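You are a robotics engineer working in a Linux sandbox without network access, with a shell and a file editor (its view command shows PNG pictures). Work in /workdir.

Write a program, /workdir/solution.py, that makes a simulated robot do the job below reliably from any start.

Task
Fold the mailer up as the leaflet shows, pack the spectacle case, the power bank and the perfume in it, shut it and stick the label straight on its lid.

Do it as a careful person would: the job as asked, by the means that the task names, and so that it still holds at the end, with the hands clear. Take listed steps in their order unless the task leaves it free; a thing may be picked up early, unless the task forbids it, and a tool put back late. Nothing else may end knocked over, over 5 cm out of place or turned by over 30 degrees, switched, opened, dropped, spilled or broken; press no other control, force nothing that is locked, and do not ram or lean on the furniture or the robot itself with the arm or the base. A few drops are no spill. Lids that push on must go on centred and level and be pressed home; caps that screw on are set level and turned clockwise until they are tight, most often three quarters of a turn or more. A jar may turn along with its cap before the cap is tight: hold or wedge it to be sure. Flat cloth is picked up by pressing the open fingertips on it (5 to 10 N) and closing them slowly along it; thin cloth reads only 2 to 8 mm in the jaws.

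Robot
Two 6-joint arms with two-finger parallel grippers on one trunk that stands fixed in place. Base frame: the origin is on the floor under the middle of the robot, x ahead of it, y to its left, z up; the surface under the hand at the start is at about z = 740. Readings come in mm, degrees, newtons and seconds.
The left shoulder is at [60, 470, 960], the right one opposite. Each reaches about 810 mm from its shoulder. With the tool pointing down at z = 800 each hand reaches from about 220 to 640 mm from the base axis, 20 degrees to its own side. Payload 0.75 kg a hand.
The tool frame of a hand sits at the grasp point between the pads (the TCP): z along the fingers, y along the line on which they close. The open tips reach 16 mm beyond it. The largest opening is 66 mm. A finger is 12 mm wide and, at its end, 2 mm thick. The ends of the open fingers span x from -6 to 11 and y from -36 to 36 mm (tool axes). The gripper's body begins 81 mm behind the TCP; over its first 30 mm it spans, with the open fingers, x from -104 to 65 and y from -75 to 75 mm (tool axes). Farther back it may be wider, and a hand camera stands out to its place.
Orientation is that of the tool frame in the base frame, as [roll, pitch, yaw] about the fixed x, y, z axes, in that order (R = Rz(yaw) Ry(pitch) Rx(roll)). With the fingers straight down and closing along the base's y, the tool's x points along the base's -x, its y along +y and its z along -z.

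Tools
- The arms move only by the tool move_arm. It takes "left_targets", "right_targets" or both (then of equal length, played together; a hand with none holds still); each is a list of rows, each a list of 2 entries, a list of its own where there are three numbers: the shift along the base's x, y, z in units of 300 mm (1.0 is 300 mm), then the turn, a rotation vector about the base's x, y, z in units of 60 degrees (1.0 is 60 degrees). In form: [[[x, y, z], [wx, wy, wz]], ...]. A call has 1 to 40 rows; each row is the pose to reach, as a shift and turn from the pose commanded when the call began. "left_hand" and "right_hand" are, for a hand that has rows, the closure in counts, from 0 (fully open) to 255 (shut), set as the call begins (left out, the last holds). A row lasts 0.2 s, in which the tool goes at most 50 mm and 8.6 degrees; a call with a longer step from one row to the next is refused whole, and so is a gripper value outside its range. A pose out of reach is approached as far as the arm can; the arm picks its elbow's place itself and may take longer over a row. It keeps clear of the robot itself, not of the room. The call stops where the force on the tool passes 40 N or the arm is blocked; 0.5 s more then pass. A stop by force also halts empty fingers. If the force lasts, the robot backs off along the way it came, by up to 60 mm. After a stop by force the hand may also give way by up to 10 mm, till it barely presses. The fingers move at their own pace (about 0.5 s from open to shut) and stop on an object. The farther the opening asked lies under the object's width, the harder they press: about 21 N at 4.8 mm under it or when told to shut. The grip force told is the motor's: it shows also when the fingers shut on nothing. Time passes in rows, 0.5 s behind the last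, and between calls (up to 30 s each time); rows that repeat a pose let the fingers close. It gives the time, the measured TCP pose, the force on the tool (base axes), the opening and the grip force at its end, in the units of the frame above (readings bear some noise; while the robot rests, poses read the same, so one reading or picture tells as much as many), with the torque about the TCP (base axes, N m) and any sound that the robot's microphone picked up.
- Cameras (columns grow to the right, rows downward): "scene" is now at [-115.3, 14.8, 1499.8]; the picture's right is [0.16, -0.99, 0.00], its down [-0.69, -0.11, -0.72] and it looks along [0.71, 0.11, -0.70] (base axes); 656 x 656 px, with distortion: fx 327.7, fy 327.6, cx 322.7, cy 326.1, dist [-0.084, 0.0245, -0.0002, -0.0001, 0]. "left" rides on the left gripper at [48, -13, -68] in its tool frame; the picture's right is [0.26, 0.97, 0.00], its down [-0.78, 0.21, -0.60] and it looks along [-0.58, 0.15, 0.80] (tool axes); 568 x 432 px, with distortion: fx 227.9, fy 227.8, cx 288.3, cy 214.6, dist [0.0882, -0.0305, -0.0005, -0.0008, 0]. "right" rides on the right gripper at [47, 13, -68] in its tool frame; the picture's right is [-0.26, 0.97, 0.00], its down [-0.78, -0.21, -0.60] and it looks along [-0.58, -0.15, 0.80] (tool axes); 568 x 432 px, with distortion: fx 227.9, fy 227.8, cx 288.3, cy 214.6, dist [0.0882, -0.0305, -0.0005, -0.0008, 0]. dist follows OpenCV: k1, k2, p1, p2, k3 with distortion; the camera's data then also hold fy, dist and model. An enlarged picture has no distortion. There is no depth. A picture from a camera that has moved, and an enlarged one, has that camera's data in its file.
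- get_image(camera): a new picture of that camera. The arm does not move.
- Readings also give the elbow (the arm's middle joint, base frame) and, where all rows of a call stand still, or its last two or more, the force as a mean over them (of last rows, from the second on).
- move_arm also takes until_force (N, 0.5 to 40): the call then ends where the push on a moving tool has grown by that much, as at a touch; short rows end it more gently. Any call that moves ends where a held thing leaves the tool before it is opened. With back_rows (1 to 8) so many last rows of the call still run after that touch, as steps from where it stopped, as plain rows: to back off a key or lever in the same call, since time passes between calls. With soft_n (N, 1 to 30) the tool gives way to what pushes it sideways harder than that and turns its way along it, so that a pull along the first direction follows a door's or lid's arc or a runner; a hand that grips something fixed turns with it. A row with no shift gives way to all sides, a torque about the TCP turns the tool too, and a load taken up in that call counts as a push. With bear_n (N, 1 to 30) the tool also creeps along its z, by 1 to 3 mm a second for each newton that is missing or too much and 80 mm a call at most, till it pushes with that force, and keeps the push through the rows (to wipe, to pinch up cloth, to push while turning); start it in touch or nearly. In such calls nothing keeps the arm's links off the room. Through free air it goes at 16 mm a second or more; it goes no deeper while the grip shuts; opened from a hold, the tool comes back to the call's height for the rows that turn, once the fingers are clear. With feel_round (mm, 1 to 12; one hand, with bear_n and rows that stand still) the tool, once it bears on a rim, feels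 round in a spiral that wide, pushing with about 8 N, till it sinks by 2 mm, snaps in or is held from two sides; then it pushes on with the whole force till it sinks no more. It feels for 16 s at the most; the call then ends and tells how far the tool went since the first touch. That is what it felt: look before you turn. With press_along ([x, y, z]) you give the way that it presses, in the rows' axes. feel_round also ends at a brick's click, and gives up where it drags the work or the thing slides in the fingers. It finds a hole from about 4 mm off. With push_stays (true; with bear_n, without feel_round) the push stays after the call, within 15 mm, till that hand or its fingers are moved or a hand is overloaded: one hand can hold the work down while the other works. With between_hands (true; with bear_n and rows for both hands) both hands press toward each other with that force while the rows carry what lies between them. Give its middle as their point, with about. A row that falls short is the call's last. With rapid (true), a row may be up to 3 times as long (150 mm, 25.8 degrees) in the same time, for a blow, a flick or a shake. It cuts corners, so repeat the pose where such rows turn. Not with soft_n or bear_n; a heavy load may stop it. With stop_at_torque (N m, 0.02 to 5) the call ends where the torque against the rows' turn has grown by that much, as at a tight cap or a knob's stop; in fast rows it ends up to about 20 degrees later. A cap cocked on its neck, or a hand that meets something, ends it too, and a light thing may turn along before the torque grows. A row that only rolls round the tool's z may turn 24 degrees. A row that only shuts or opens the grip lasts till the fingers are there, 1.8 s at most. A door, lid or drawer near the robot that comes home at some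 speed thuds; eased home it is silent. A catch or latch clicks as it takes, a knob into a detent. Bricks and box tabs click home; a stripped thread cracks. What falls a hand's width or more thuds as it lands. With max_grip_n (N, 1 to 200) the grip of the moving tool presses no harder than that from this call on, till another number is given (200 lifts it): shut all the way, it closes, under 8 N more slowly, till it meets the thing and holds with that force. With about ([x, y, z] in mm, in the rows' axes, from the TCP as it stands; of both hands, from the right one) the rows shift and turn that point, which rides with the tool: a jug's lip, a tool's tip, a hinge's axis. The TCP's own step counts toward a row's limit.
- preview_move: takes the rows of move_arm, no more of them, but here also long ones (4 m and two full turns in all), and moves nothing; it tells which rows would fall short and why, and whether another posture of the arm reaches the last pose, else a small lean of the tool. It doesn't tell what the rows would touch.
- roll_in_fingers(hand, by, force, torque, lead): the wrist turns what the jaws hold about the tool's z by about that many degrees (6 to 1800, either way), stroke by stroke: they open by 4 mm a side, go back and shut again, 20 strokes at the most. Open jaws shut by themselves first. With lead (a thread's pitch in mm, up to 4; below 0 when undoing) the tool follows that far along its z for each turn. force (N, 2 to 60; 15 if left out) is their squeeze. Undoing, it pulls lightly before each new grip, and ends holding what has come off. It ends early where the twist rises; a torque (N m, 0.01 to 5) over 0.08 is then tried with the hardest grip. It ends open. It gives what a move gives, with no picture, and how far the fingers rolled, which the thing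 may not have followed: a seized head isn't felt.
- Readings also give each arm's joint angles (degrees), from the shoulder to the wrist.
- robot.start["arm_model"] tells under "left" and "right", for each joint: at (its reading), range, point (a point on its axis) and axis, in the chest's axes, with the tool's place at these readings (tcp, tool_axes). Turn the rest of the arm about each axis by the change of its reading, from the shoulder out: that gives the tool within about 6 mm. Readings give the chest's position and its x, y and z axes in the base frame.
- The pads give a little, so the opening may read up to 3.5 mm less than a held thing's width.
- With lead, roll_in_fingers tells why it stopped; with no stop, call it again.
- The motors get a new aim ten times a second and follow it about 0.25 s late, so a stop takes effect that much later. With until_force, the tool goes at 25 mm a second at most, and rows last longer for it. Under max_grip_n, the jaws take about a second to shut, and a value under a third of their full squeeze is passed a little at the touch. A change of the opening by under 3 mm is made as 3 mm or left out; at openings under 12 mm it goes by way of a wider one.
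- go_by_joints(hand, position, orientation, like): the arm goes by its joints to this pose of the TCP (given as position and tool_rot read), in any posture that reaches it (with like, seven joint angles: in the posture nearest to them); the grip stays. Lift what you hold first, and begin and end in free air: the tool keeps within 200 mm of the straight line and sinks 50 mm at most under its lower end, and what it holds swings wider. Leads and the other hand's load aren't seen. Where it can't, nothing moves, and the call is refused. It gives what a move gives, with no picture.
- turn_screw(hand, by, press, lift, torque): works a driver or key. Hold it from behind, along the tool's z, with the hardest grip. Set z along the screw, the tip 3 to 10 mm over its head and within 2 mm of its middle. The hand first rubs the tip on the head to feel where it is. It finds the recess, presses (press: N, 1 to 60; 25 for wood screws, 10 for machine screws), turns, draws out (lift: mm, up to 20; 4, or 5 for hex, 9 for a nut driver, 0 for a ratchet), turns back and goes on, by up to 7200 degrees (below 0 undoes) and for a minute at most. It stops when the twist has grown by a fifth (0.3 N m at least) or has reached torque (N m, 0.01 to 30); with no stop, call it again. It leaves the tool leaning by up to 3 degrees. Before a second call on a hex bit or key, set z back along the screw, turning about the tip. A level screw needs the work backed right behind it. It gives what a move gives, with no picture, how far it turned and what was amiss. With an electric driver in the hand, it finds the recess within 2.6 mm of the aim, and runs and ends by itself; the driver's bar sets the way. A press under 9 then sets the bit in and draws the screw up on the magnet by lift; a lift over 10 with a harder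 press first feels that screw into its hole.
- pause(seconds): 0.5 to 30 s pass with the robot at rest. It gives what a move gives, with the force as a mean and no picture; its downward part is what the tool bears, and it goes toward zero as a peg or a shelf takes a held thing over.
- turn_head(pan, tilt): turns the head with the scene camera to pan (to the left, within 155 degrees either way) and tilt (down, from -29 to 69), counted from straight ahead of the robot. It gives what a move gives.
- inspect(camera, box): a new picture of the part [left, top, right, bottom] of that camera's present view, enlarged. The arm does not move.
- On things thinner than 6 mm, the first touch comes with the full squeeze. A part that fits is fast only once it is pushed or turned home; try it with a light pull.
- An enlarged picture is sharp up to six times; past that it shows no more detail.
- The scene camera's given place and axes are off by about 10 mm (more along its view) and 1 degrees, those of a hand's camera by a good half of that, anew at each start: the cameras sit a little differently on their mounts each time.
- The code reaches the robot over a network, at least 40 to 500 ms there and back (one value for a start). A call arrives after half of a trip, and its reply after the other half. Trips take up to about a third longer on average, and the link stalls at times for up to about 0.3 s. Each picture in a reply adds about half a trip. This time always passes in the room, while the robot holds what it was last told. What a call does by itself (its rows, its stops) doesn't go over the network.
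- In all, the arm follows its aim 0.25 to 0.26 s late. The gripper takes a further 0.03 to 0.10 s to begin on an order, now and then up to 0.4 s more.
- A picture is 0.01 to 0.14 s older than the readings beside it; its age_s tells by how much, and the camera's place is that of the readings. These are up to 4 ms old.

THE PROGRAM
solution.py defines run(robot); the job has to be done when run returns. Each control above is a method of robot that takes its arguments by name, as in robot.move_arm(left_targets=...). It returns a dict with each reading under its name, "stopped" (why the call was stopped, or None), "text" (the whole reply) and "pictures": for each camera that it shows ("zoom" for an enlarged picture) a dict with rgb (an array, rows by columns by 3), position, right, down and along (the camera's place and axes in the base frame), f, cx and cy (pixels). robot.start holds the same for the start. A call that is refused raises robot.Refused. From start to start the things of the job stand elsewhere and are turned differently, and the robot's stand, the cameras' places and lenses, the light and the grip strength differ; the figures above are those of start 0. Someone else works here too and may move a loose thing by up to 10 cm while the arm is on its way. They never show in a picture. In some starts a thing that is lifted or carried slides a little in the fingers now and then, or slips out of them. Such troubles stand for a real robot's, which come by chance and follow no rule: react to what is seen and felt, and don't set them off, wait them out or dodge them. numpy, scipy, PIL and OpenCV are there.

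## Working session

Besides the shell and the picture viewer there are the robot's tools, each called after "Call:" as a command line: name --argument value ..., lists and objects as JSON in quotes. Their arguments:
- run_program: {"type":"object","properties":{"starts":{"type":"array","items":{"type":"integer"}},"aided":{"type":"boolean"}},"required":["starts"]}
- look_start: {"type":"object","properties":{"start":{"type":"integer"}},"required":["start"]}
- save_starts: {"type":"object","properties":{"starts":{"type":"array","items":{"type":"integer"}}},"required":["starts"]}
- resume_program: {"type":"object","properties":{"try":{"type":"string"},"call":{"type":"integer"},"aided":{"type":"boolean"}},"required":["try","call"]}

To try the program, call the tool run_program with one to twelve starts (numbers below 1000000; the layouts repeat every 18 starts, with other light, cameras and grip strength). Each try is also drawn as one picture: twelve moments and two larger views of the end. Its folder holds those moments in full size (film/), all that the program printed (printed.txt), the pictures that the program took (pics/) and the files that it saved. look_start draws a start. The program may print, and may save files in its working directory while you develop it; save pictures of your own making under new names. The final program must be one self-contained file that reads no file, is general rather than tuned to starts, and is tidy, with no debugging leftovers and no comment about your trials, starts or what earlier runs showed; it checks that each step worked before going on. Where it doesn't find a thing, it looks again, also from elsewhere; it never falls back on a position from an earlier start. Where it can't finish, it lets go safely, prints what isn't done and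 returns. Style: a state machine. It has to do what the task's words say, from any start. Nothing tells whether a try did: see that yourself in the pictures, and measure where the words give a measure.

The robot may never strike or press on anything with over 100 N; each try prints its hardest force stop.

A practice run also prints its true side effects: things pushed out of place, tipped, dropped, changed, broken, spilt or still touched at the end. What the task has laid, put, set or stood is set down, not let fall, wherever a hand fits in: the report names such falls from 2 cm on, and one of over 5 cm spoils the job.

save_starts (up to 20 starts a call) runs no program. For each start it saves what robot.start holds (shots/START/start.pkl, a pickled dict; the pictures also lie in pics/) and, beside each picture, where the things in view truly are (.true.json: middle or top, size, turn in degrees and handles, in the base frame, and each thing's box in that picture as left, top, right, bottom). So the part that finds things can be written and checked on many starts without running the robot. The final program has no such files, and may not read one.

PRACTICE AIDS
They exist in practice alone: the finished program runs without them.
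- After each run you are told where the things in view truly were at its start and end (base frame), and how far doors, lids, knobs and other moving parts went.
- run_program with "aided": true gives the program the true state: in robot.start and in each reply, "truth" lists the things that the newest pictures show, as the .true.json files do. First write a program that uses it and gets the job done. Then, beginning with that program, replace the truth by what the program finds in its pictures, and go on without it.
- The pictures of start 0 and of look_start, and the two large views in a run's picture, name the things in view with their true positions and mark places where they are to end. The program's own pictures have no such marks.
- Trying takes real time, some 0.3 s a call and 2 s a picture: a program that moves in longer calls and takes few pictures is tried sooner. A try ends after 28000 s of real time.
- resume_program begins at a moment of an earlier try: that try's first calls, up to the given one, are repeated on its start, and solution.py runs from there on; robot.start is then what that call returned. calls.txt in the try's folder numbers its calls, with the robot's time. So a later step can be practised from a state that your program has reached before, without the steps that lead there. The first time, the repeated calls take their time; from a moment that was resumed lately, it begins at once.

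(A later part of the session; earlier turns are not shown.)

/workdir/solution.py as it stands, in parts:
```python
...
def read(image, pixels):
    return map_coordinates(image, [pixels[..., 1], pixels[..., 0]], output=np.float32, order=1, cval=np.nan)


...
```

Call:
run_program --starts '[130,136,138,112]' --aided true

```text
start 130: the program ran to its end; ended at 331 s after 223 calls; force stops 0; side effects: lp box is still touched; picture: runs/109_start130/film.png
truly, at the start (base frame, mm): mailer middle [301.0, 92.0, 741.0], turned -123.0 degrees; spectacle case middle [262.0, 385.0, 753.0], turned -46.0 degrees; mailer inside top [304.0, 90.0, 743.0], turned -123.0 degrees; power bank middle [494.0, 305.0, 750.0], turned 157.0 degrees; perfume middle [409.0, 396.0, 753.0], turned 144.0 degrees; label middle [434.0, -290.0, 815.0], turned -127.0 degrees; mailer left inner wall middle [409.0, 259.0, 741.0], turned to 0.0 degrees (shut 90.0, open 0.0); mailer left wall top middle [390.0, 230.0, 741.0], turned to 0.0 degrees (shut 90.0, open 0.0); mailer left front ear middle [291.0, 242.0, 741.0], turned to -0.0 degrees (shut 90.0, open 0.0); mailer left outer wall middle [371.0, 201.0, 741.0], turned to -0.0 degrees (shut 90.0, open 0.0); mailer right back ear middle [310.0, -58.0, 741.0], turned to 0.0 degrees (shut 90.0, open 0.0); mailer right outer wall middle [230.0, -17.0, 741.0], turned to -0.0 degrees (shut 90.0, open 0.0); mailer right wall top middle [211.0, -47.0, 741.0], turned to 0.0 degrees (shut 90.0, open 0.0); mailer left back ear middle [441.0, 145.0, 741.0], turned to 0.0 degrees (shut 90.0, open 0.0); mailer back wall middle [377.0, 43.0, 741.0], turned to -0.0 degrees (shut 90.0, open 0.0); mailer right inner wall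 middle [193.0, -76.0, 741.0], turned to 0.0 degrees (shut 90.0, open 0.0)
truly, at the end (base frame, mm): mailer middle [417.0, 22.0, 741.0], turned -91.0 degrees; spectacle case middle [262.0, 385.0, 753.0], turned -46.0 degrees; mailer inside top [421.0, 22.0, 743.0], turned -91.0 degrees; power bank middle [494.0, 305.0, 750.0], turned 157.0 degrees; label middle [434.0, -290.0, 815.0], turned -127.0 degrees; mailer front wall middle [329.0, 24.0, 753.0], turned to 20.9 degrees (shut 90.0, open 0.0); mailer back wall middle [500.0, 21.0, 762.0], turned to 40.1 degrees (shut 90.0, open 0.0); mailer right back ear middle [496.0, -100.0, 761.0], turned to 0.1 degrees (shut 90.0, open 0.0); mailer right outer wall middle [414.0, -108.0, 742.0], turned to 0.0 degrees (shut 90.0, open 0.0); mailer right front ear middle [327.0, -97.0, 752.0], turned to 0.0 degrees (shut 90.0, open 0.0); mailer right wall top middle [413.0, -142.0, 742.0], turned to 0.3 degrees (shut 90.0, open 0.0); mailer right lid wing middle [561.0, -91.0, 825.0], turned to 0.1 degrees (shut 90.0, open 0.0); mailer lid middle [563.0, 19.0, 824.0], turned to 7.0 degrees (shut 90.0, open 0.0); mailer right inner wall middle [413.0, -177.0, 742.0], turned to -0.0 degrees (shut 90.0, open 0.0); mailer left front ear middle [332.0, 145.0, 752.0], turned to 0.0 degrees (shut 90.0, open 0.0); mailer left back ear middle [502.0, 142.0, 761.0], turned to 0.0 degrees (shut 90.0, open 0.0)
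truly, parts that move: mailer left inner wall turns from 90 (shut) to 0 (open) degrees: 0 at the start, 0 to 0 on the way, -0 at the end; mailer left wall top turns from 90 (shut) to 0 (open) degrees: 0 at the start, 0 to 0.4 on the way, 0.4 at the end; mailer left front ear turns from 90 (shut) to 0 (open) degrees: -0 at the start, -0 to -0 on the way, 0 at the end; mailer left outer wall turns from 90 (shut) to 0 (open) degrees: -0 at the start, -0 to -0 on the way, -0 at the end; mailer right back ear turns from 90 (shut) to 0 (open) degrees: 0 at the start, 0 to 0.1 on the way, 0.1 at the end; mailer right outer wall turns from 90 (shut) to 0 (open) degrees: -0 at the start, -0 to -0 on the way, 0 at the end; mailer right wall top turns from 90 (shut) to 0 (open) degrees: 0 at the start, 0 to 0.3 on the way, 0.3 at the end; mailer left back ear turns from 90 (shut) to 0 (open) degrees: 0 at the start, 0 to 0 on the way, 0 at the end

start 136: the program ran to its end; ended at 343 s after 199 calls; force stops 0; side effects: lp box is still touched; picture: runs/109_start136/film.png
truly, at the start (base frame, mm): mailer middle [291.0, 51.0, 741.0], turned -63.0 degrees; spectacle case middle [265.0, 437.0, 753.0], turned -57.0 degrees; mailer inside top [295.0, 52.0, 743.0], turned -63.0 degrees; power bank middle [524.0, 357.0, 750.0], turned 55.0 degrees; perfume middle [383.0, 372.0, 753.0], turned -74.0 degrees; label middle [314.0, -356.0, 815.0], turned -76.0 degrees; mailer front wall middle [210.0, 10.0, 741.0], turned to 0.0 degrees (shut 90.0, open 0.0); mailer right outer wall middle [349.0, -66.0, 741.0], turned to -0.0 degrees (shut 90.0, open 0.0); mailer right front ear middle [265.0, -98.0, 741.0], turned to -0.0 degrees (shut 90.0, open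 0.0); mailer back wall middle [372.0, 91.0, 741.0], turned to -0.0 degrees (shut 90.0, open 0.0); mailer right wall top middle [365.0, -97.0, 741.0], turned to 0.0 degrees (shut 90.0, open 0.0); mailer right back ear middle [425.0, -18.0, 741.0], turned to 0.0 degrees (shut 90.0, open 0.0); mailer left outer wall middle [233.0, 167.0, 741.0], turned to -0.0 degrees (shut 90.0, open 0.0); mailer right inner wall middle [380.0, -128.0, 741.0], turned to 0.0 degrees (shut 90.0, open 0.0); mailer left back ear middle [317.0, 199.0, 741.0], turned to 0.0 degrees (shut 90.0, open 0.0); mailer left wall top middle [218.0, 198.0, 741.0], turned to 0.0 degrees (shut 90.0, open 0.0)
truly, at the end (base frame, mm): mailer middle [404.0, 4.0, 741.0], turned -92.0 degrees; spectacle case middle [265.0, 437.0, 753.0], turned -57.0 degrees; mailer inside top [408.0, 4.0, 743.0], turned -92.0 degrees; power bank middle [524.0, 357.0, 750.0], turned 55.0 degrees; perfume middle [383.0, 372.0, 753.0], turned -74.0 degrees; label middle [314.0, -356.0, 815.0], turned -76.0 degrees; mailer front wall middle [315.0, 7.0, 749.0], turned to 13.7 degrees (shut 90.0, open 0.0); mailer back wall middle [487.0, 1.0, 762.0], turned to 40.4 degrees (shut 90.0, open 0.0); mailer right back ear middle [482.0, -120.0, 761.0], turned to 0.1 degrees (shut 90.0, open 0.0); mailer right outer wall middle [399.0, -126.0, 741.0], turned to 0.0 degrees (shut 90.0, open 0.0); mailer right front ear middle [311.0, -114.0, 749.0], turned to 0.0 degrees (shut 90.0, open 0.0); mailer right wall top middle [398.0, -161.0, 742.0], turned to 0.5 degrees (shut 90.0, open 0.0); mailer right lid wing middle [546.0, -111.0, 826.0], turned to 0.1 degrees (shut 90.0, open 0.0); mailer lid middle [549.0, -1.0, 825.0],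 turned to 7.6 degrees (shut 90.0, open 0.0); mailer right inner wall middle [397.0, -195.0, 742.0], turned to -0.0 degrees (shut 90.0, open 0.0); mailer left front ear middle [320.0, 128.0, 749.0], turned to 0.0 degrees (shut 90.0, open 0.0)
truly, parts that move: mailer front wall turns from 90 (shut) to 0 (open) degrees: 0 at the start, 0 to 36 on the way, 13.7 at the end; mailer right outer wall turns from 90 (shut) to 0 (open) degrees: -0 at the start, -0 to -0 on the way, 0 at the end; mailer right front ear turns from 90 (shut) to 0 (open) degrees: -0 at the start, -0 to -0 on the way, 0 at the end; mailer back wall turns from 90 (shut) to 0 (open) degrees: -0 at the start, -0 to 97.3 on the way, 40.4 at the end; mailer right wall top turns from 90 (shut) to 0 (open) degrees: 0 at the start, 0 to 0.5 on the way, 0.5 at the end; mailer right back ear turns from 90 (shut) to 0 (open) degrees: 0 at the start, 0 to 0.1 on the way, 0.1 at the end; mailer left outer wall turns from 90 (shut) to 0 (open) degrees: -0 at the start, -0 to -0 on the way, 0 at the end; mailer right inner wall turns from 90 (shut) to 0 (open) degrees: 0 at the start, 0 to 0 on the way, -0 at the end

start 138: the program ran to its end; ended at 265 s after 170 calls; force stops 0; side effects: lp box is still touched; picture: runs/109_start138/film.png
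truly, at the start (base frame, mm): mailer middle [276.0, -5.0, 741.0], turned -111.0 degrees; spectacle case middle [269.0, 399.0, 753.0], turned 73.0 degrees; mailer inside top [279.0, -7.0, 743.0], turned -111.0 degrees; power bank middle [377.0, 296.0, 750.0], turned -68.0 degrees; perfume middle [478.0, 317.0, 753.0], turned 19.0 degrees; label middle [338.0, -317.0, 815.0], turned -95.0 degrees; mailer back wall middle [360.0, -38.0, 741.0], turned to -0.0 degrees (shut 90.0, open 0.0); mailer lid middle [443.0, -71.0, 741.0], turned to -0.0 degrees (shut 90.0, open 0.0); mailer right back ear middle [315.0, -151.0, 741.0], turned to 0.0 degrees (shut 90.0, open 0.0); mailer left back ear middle [403.0, 75.0, 741.0], turned to 0.0 degrees (shut 90.0, open 0.0); mailer left inner wall middle [348.0, 180.0, 741.0], turned to 0.0 degrees (shut 90.0, open 0.0); mailer right lid wing middle [403.0, -174.0, 741.0], turned to 0.0 degrees (shut 90.0, open 0.0); mailer right outer wall middle [228.0, -127.0, 741.0], turned to -0.0 degrees (shut 90.0, open 0.0); mailer left lid wing middle [483.0, 32.0, 741.0], turned to 0.0 degrees (shut 90.0, open 0.0); mailer left outer wall middle [323.0, 116.0, 741.0], turned to -0.0 degrees (shut 90.0, open 0.0); mailer left wall top middle [335.0, 148.0, 741.0], turned to 0.0 degrees (shut 90.0, open 0.0)
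truly, at the end (base frame, mm): mailer middle [413.0, -4.0, 741.0], turned -91.0 degrees; spectacle case middle [269.0, 399.0, 753.0], turned 73.0 degrees; mailer inside top [417.0, -4.0, 743.0], turned -91.0 degrees; power bank middle [377.0, 296.0, 750.0], turned -68.0 degrees; label middle [338.0, -317.0, 815.0], turned -95.0 degrees; mailer front wall middle [324.0, -2.0, 748.0], turned to 12.7 degrees (shut 90.0, open 0.0); mailer right back ear middle [493.0, -127.0, 761.0], turned to 0.1 degrees (shut 90.0, open 0.0); mailer back wall middle [496.0, -6.0, 762.0], turned to 40.2 degrees (shut 90.0, open 0.0); mailer right outer wall middle [410.0, -134.0, 741.0], turned to 0.0 degrees (shut 90.0, open 0.0); mailer right front ear middle [322.0, -123.0, 748.0], turned to 0.0 degrees (shut 90.0, open 0.0); mailer right wall top middle [410.0, -169.0, 742.0], turned to 0.3 degrees (shut 90.0, open 0.0); mailer right lid wing middle [559.0, -117.0, 824.0], turned to 0.1 degrees (shut 90.0, open 0.0); mailer lid middle [561.0, -7.0, 823.0], turned to 5.3 degrees (shut 90.0, open 0.0); mailer right inner wall middle [409.0, -203.0, 742.0], turned to -0.0 degrees (shut 90.0, open 0.0); mailer left front ear middle [327.0, 119.0, 748.0], turned to 0.0 degrees (shut 90.0, open 0.0); mailer left back ear middle [498.0, 116.0, 761.0], turned to 0.0 degrees (shut 90.0, open 0.0)
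truly, parts that move: mailer back wall turns from 90 (shut) to 0 (open) degrees: -0 at the start, -0 to 100.6 on the way, 40.2 at the end; mailer lid turns from 90 (shut) to 0 (open) degrees: -0 at the start, -0 to 21.4 on the way, 5.3 at the end; mailer right back ear turns from 90 (shut) to 0 (open) degrees: 0 at the start, 0 to 0.1 on the way, 0.1 at the end; mailer left back ear turns from 90 (shut) to 0 (open) degrees: 0 at the start, 0 to 0 on the way, 0 at the end; mailer left inner wall turns from 90 (shut) to 0 (open) degrees: 0 at the start, 0 to 0 on the way, -0 at the end; mailer right lid wing turns from 90 (shut) to 0 (open) degrees: 0 at the start, 0 to 0.1 on the way, 0.1 at the end; mailer right outer wall turns from 90 (shut) to 0 (open) degrees: -0 at the start, -0 to -0 on the way, 0 at the end; mailer left lid wing turns from 90 (shut) to 0 (open) degrees: 0 at the start, 0 to 22.5 on the way, 7.7 at the end

start 112: the program ran to its end; ended at 387 s after 227 calls; force stops 0; side effects: lp box is still touched; picture: runs/109_start112/film.png
truly, at the start (base frame, mm): mailer middle [301.0, 92.0, 741.0], turned -123.0 degrees; spectacle case middle [262.0, 385.0, 753.0], turned -46.0 degrees; mailer inside top [304.0, 90.0, 743.0], turned -123.0 degrees; power bank middle [494.0, 305.0, 750.0], turned 157.0 degrees; perfume middle [409.0, 396.0, 753.0], turned 144.0 degrees; label middle [434.0, -290.0, 815.0], turned -127.0 degrees; mailer back wall middle [377.0, 43.0, 741.0], turned to -0.0 degrees (shut 90.0, open 0.0); mailer right back ear middle [310.0, -58.0, 741.0], turned to 0.0 degrees (shut 90.0, open 0.0); mailer lid middle [452.0, -5.0, 741.0], turned to -0.0 degrees (shut 90.0, open 0.0); mailer right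 lid wing middle [392.0, -98.0, 741.0], turned to 0.0 degrees (shut 90.0, open 0.0); mailer right outer wall middle [230.0, -17.0, 741.0], turned to -0.0 degrees (shut 90.0, open 0.0); mailer right wall top middle [211.0, -47.0, 741.0], turned to 0.0 degrees (shut 90.0, open 0.0); mailer left back ear middle [441.0, 145.0, 741.0], turned to 0.0 degrees (shut 90.0, open 0.0); mailer tuck flap middle [523.0, -52.0, 741.0], turned to -0.0 degrees (shut 90.0, open 0.0); mailer right inner wall middle [193.0, -76.0, 741.0], turned to 0.0 degrees (shut 90.0, open 0.0); mailer left lid wing middle [512.0, 87.0, 741.0], turned to 0.0 degrees (shut 90.0, open 0.0)
truly, at the end (base frame, mm): mailer middle [416.0, 20.0, 741.0], turned -90.0 degrees; spectacle case middle [262.0, 385.0, 753.0], turned -46.0 degrees; mailer inside top [420.0, 20.0, 743.0], turned -90.0 degrees; power bank middle [494.0, 305.0, 750.0], turned 157.0 degrees; label middle [434.0, -290.0, 815.0], turned -127.0 degrees; mailer front wall middle [328.0, 20.0, 753.0], turned to 22.2 degrees (shut 90.0, open 0.0); mailer right back ear middle [497.0, -102.0, 762.0], turned to 0.1 degrees (shut 90.0, open 0.0); mailer back wall middle [499.0, 19.0, 763.0], turned to 41.9 degrees (shut 90.0, open 0.0); mailer right outer wall middle [416.0, -110.0, 742.0], turned to 0.0 degrees (shut 90.0, open 0.0); mailer right front ear middle [329.0, -101.0, 753.0], turned to 0.0 degrees (shut 90.0, open 0.0); mailer right wall top middle [416.0, -145.0, 742.0], turned to 0.3 degrees (shut 90.0, open 0.0); mailer right lid wing middle [560.0, -91.0, 827.0], turned to 0.1 degrees (shut 90.0, open 0.0); mailer lid middle [560.0, 19.0, 827.0], turned to 6.7 degrees (shut 90.0, open 0.0); mailer right inner wall middle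 [416.0, -180.0, 742.0], turned to 0.0 degrees (shut 90.0, open 0.0); mailer left front ear middle [330.0, 141.0, 753.0], turned to 0.0 degrees (shut 90.0, open 0.0); mailer left back ear middle [498.0, 140.0, 762.0], turned to 0.0 degrees (shut 90.0, open 0.0)
truly, parts that move: mailer back wall turns from 90 (shut) to 0 (open) degrees: -0 at the start, -0 to 102.3 on the way, 41.9 at the end; mailer right back ear turns from 90 (shut) to 0 (open) degrees: 0 at the start, 0 to 0.1 on the way, 0.1 at the end; mailer lid turns from 90 (shut) to 0 (open) degrees: -0 at the start, -0 to 22.5 on the way, 6.7 at the end; mailer right lid wing turns from 90 (shut) to 0 (open) degrees: 0 at the start, 0 to 0.1 on the way, 0.1 at the end; mailer right outer wall turns from 90 (shut) to 0 (open) degrees: -0 at the start, -0 to -0 on the way, 0 at the end; mailer right wall top turns from 90 (shut) to 0 (open) degrees: 0 at the start, 0 to 0.3 on the way, 0.3 at the end; mailer left back ear turns from 90 (shut) to 0 (open) degrees: 0 at the start, 0 to 0 on the way, 0 at the end; mailer tuck flap turns from 90 (shut) to 0 (open) degrees: -0 at the start, -0 to -0 on the way, -0 at the end
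```

```bash
cd /workdir; for d in runs/109_start*; do echo "== $d"; awk '/^## .* lift the lid/{f=1} /^## .* raise the front wall/{exit} f&&/dragged|   see |pry|TEXT|TROUBLE/{print}' $d/out.txt | cut -c1-170; done
```

```text
== runs/109_start112
   dragged [ 40.  140.    4.8] [40.  80.   4.8] [ 40.5 139.8   7.1] [35.9 78.4  4.3]
   see 24 [304.7   1.9  12.2] [ 0.7 -8.1 -0.4] 0.007 lid=-1/-0? tilt 0
   dragged [ 40.  140.    4.8] [ 40.  140.    4.8] [ 38.4 138.    6.6] [ 41.2 143.7   4.9]
   see 25 [311.4  -2.7  19.8] [ 1.4 -8.7 -0.4] 0.006 lid=-1/-0? tilt 0
   pry 2.6/7.9 2.8/2.0 2.5/-2.5 2.9/-3.4 2.8/-3.6 3.0/-4.5 2.8/-5.2 3.0/-6.1 6.5/-6.7 9.4/-6.6 12.2/-7.2 15.9/-7.4 17.6/-7.7 19.4/-7.9 26.5/-37.2
   see 27 [307.5  -9.   22.1] [ 0.5 -6.  -0.4] 0.004 lid=-1/0 tilt 0
   pry 2.8/7.6 2.9/2.0 2.7/-2.5 2.6/-3.7 2.5/-3.8 2.6/-3.9 2.6/-4.0 3.6/-5.3 7.9/-5.3 12.8/-5.7 16.4/-6.7 19.1/-7.0 21.6/-7.3 26.1/-7.3 30.1/-7.0 32.9/-7.4 36.4/-7.5 39.2
   see 29 [303.9 -15.9  24.3] [ 0.9 -5.9 -0.5] 0.002 lid=3/4 tilt 0
   dragged [ 40.  120.    4.8] [ 40.  140.    4.8] [ 40.  119.5   8.3] [ 36.5 134.1   4.5]
   see 30 [315.5  -4.1  20.2] [ 1.5 -8.1 -0.3] 0.006 lid=4/4? tilt 0
   see 32 [312.1  -2.6  21.5] [-0.9 -5.6  0.4] 0.009 back=50/47? tilt 0
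   dragged [ 24.  120.    4.8] [ 24.  140.    4.8] [ 24.  118.8   7. ] [ 30.  147.3   5. ]
   see 33 [377.1   4.4   9.5] [-0.9 -5.6 -0.1] 0.011 back=47/47? tilt 0
   dragged [ 24.  140.    4.8] [ 24.  140.    4.8] [ 25.6 142.1   7.2] [ 29.2 141.7   4.8]
   see 34 [416.6  13.2  -0.2] [-0.4 -6.8 -0.2] 0.012 back=44/47? tilt 0
   pry 2.2/6.7 2.4/2.1 2.4/2.0 3.4/1.9 3.6/2.0 4.4/2.0 8.4/2.3 13.6/2.1 16.3/2.3 20.2/2.3 26.7/2.5 29.8/2.7 33.6/2.7 40.4/-23.4
   see 36 [415.6  13.3  -0.2] [-0.4 -5.7  0.1] 0.015 front=8/9 back=42/42 tilt 0
   pry 2.4/8.0 2.3/-0.5 2.4/-0.6 3.8/-1.1 4.5/-2.1 7.0/-2.3 11.2/-3.2 15.8/-3.3 18.2/-3.5 22.1/-4.1 27.2/-4.6 30.9/-5.3 37.8/-7.5
   see 38 [415.7  13.4  -0.3] [-0.3 -6.6  0. ] 0.016 front=21/22 back=42/42 tilt 0
== runs/109_start130
   dragged [ 40.  140.    4.8] [40.  80.   4.8] [ 40.  139.    7.3] [37.  79.4  5. ]
   see 24 [312.3  -8.   15.6] [-0.7 -7.  -0.4] 0.007 lid=-1/-0? tilt 0
   dragged [ 40.  140.    4.8] [ 40.  140.    4.8] [ 42.  141.6   7.6] [ 40.6 139.4   4.8]
   see 25 [316.   -1.4  19.2] [ 0.  -6.4 -0.2] 0.006 lid=-1/-0? tilt 0
   pry 3.5/7.5 4.1/3.2 3.8/-0.6 3.8/-1.9 3.9/-2.1 4.0/-2.6 3.9/-3.5 5.8/-4.5 9.1/-5.3 11.2/-6.0 16.4/-5.9 18.8/-6.0 22.3/-5.8 24.4/-6.2 31.1/-26.4
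   see 27 [312.2  -7.   21.4] [-0.8 -5.  -0.5] 0.006 lid=-1/0 tilt 0
   pry 3.5/6.7 3.9/-1.7 3.9/-1.9 3.7/-3.2 3.9/-4.2 3.9/-5.3 8.7/-5.7 13.0/-5.7 16.6/-5.9 19.1/-5.9 22.7/-5.7 25.8/-6.8 27.8/-7.5 31.6/-7.6 35.8/-7.4 39.5/-7.3 43.0/-7.2 4
   see 29 [308.5 -15.2  23.8] [-1.5 -5.2 -0.2] 0.003 lid=4/5 tilt 0
   dragged [ 40.  140.    4.8] [ 40.  140.    4.8] [ 39.8 140.8   7.6] [ 37.9 136.9   4.8]
   see 30 [314.9  -2.5  20. ] [-0.1 -6.5 -0.2] 0.006 lid=4/5? tilt 0
   see 32 [310.4  -2.2  21.8] [-2.6 -4.2  0.3] 0.008 back=49/45? tilt 0
   dragged [ 24.  120.    4.8] [ 24.  140.    4.8] [ 23.7 117.2   7.4] [ 31.4 148.4   5.1]
   see 33 [375.8   6.6   9.3] [-2.2 -4.4 -0.1] 0.012 back=45/45? tilt 0
   dragged [ 24.  140.    4.8] [ 24.  140.    4.8] [ 26.  139.6   8. ] [ 28.6 141.6   5.1]
   see 34 [414.8  17.7  -1. ] [-3.2 -5.3 -0.2] 0.012 back=42/45? tilt 0
   pry 3.4/6.5 3.6/2.2 3.6/2.0 3.7/1.8 4.3/2.1 6.1/2.1 10.7/2.1 13.0/2.2 16.8/2.3 19.8/2.3 24.2/2.2 28.6/2.2 34.6/2.4 42.1/-21.8
   see 36 [414.1  18.   -1.2] [-2.9 -4.   0.2] 0.016 front=7/8 back=40/40 tilt 0
   pry 3.5/7.6 3.7/-0.5 3.8/-0.5 4.0/-0.7 4.4/-0.8 7.2/-0.9 12.2/-1.4 16.9/-1.5 20.0/-2.1 23.4/-2.0 27.5/-2.4 33.4/-3.1 37.8/-3.8 41.9/-4.2
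   see 38 [414.4  17.9  -1.2] [-2.6 -4.1  0.1] 0.017 front=20/21 back=41/40 tilt 0
== runs/109_start136
   dragged [ 40.  120.    4.8] [ 40.  140.    4.8] [ 33.4 116.    6.2] [ 39.7 141.4   6.2]
   see 23 [314.1  -1.5  22.3] [14.1  5.5  0.8] 0.004 lid=-0/-0? tilt 0
   pry 3.8/7.8 3.7/2.3 3.5/0.7 3.7/-1.0 3.6/-1.1 3.2/-2.7 3.3/-2.7 4.7/-3.3 9.1/-3.5 13.8/-4.9 14.2/-6.3 18.8/-6.3 23.1/-6.4 25.8/-6.5 29.3/-6.8 32.8/-6.5 39.8/-33.3
   see 25 [312.  -11.8  25.7] [14.   5.2  0.7] 0.004 lid=1/1 tilt 0
   dragged [ 40.  140.    4.8] [ 40.  140.    4.8] [ 41.  137.6   7.8] [ 40.5 141.7   5.8]
   see 26 [316.1  -1.1  21.1] [14.1  4.9  0.9] 0.005 lid=1/1? tilt 0
   pry 3.8/7.2 3.5/6.3 3.6/-0.6 3.5/-0.4 3.3/-0.6 3.3/-1.2 3.4/-2.9 7.7/-3.1 11.5/-4.4 14.5/-5.0 16.9/-5.2 20.1/-5.5 23.3/-5.5 26.5/-5.4 28.8/-5.6 32.0/-5.4 34.9/-5.5 39.
   see 28 [315.3  -7.9  23.9] [14.3  5.1  0.8] 0.004 lid=5/5 tilt 0
   see 30 [314.9  -8.2  24.3] [13.9  5.8  0.6] 0.015 back=48/45? tilt 0
   dragged [ 24.  120.    4.8] [ 24.  140.    4.8] [ 23.3 119.2   6.7] [ 31.5 146.8   5.9]
   see 31 [376.4  -1.4  11. ] [13.4  5.6  0.5] 0.009 back=37/45? tilt 0
   dragged [ 24.  140.    4.8] [ 24.  140.    4.8] [ 25.5 140.1   7.6] [ 28.7 141.3   5.9]
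   see 32 [414.6   8.4  -1. ] [12.6  6.4  0.5] 0.011 back=40/45? tilt 0
   pry -0.0/7.0 0.3/4.5 0.5/3.5 0.5/-3.2 0.5/-3.3 1.6/-3.2 3.1/-3.3 3.9/-3.3 5.6/-3.2 8.3/-3.3 11.0/-3.4 14.0/-3.5 18.3/-3.1 21.1/-3.0 26.8/-2.9 31.6/-2.9 34.8/-2.5 37.7/
   see 34 [416.6  10.8  -1.5] [12.6  6.8  0.4] 0.020 front=13/14 back=40/40 tilt 0
== runs/109_start138
   dragged [ 40.  140.    4.8] [40.  80.   4.8] [ 41.1 139.2   8.9] [45.  84.1  5.4]
   see 24 [302.6  -0.6  12.2] [4.6 0.4 0.5] 0.006 lid=-0/-0? tilt 0
   dragged [ 40.  140.    4.8] [ 40.  140.    4.8] [ 40.4 139.2   7.7] [ 42.2 140.3   6. ]
   see 25 [313.7  -1.4  19.8] [ 4.7 -0.4  0.6] 0.006 lid=-0/-0? tilt 0
   pry 3.8/7.7 4.2/2.9 4.3/-1.2 4.2/-1.5 4.5/-1.7 4.5/-2.6 4.9/-3.4 9.4/-3.5 12.2/-3.7 16.0/-4.7 19.3/-5.0 21.2/-5.6 24.2/-5.5 27.0/-5.4 31.5/-5.5 34.9/-5.2 38.8/-5.2 43.
   see 27 [311.5  -8.1  22.2] [ 5.5 -0.1  0.2] 0.004 lid=3/3 tilt 0
   see 29 [309.2  -7.7  22.7] [4.2 2.3 0.6] 0.015 back=47/45? tilt 0
   dragged [ 24.  100.    4.8] [ 24.  140.    4.8] [24.5 97.3  7.6] [ 32.6 145.6   6.4]
   see 30 [376.8  -7.8   9.3] [3.8 2.2 0.5] 0.006 back=43/42? tilt 0
   dragged [ 24.  140.    4.8] [ 24.  140.    4.8] [ 26.6 138.6   8.1] [ 31.6 143.2   6.6]
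   see 31 [415.2  -2.9  -0.9] [3.2 2.1 0.3] 0.013 back=41/42? tilt 0
   pry 2.7/7.0 2.4/3.4 2.6/0.6 2.6/0.4 2.6/-0.1 2.9/-0.1 5.4/0.0 9.2/0.1 12.4/0.3 15.1/0.4 18.2/0.6 24.3/0.7 29.9/0.7 35.4/0.8 39.3/0.9
   see 33 [416.4  -1.5  -0.8] [3.4 2.5 0.6] 0.017 front=11/13 back=41/40 tilt 0
```

```bash
cd /workdir/dev; python3 final.py; wc ../solution.py; cp ../solution.py old/final_110.py; python3 -c "import ast;ast.parse(open('../solution.py').read())"; grep -n "truth\|open(\|pickle\|say(\|mark(" ../solution.py | head
```

```text
2334 lines
  2334  14338 116534 ../solution.py
155:    """One arm's readings, its commanded pose and the errors that lie between its readings and the truth."""
```

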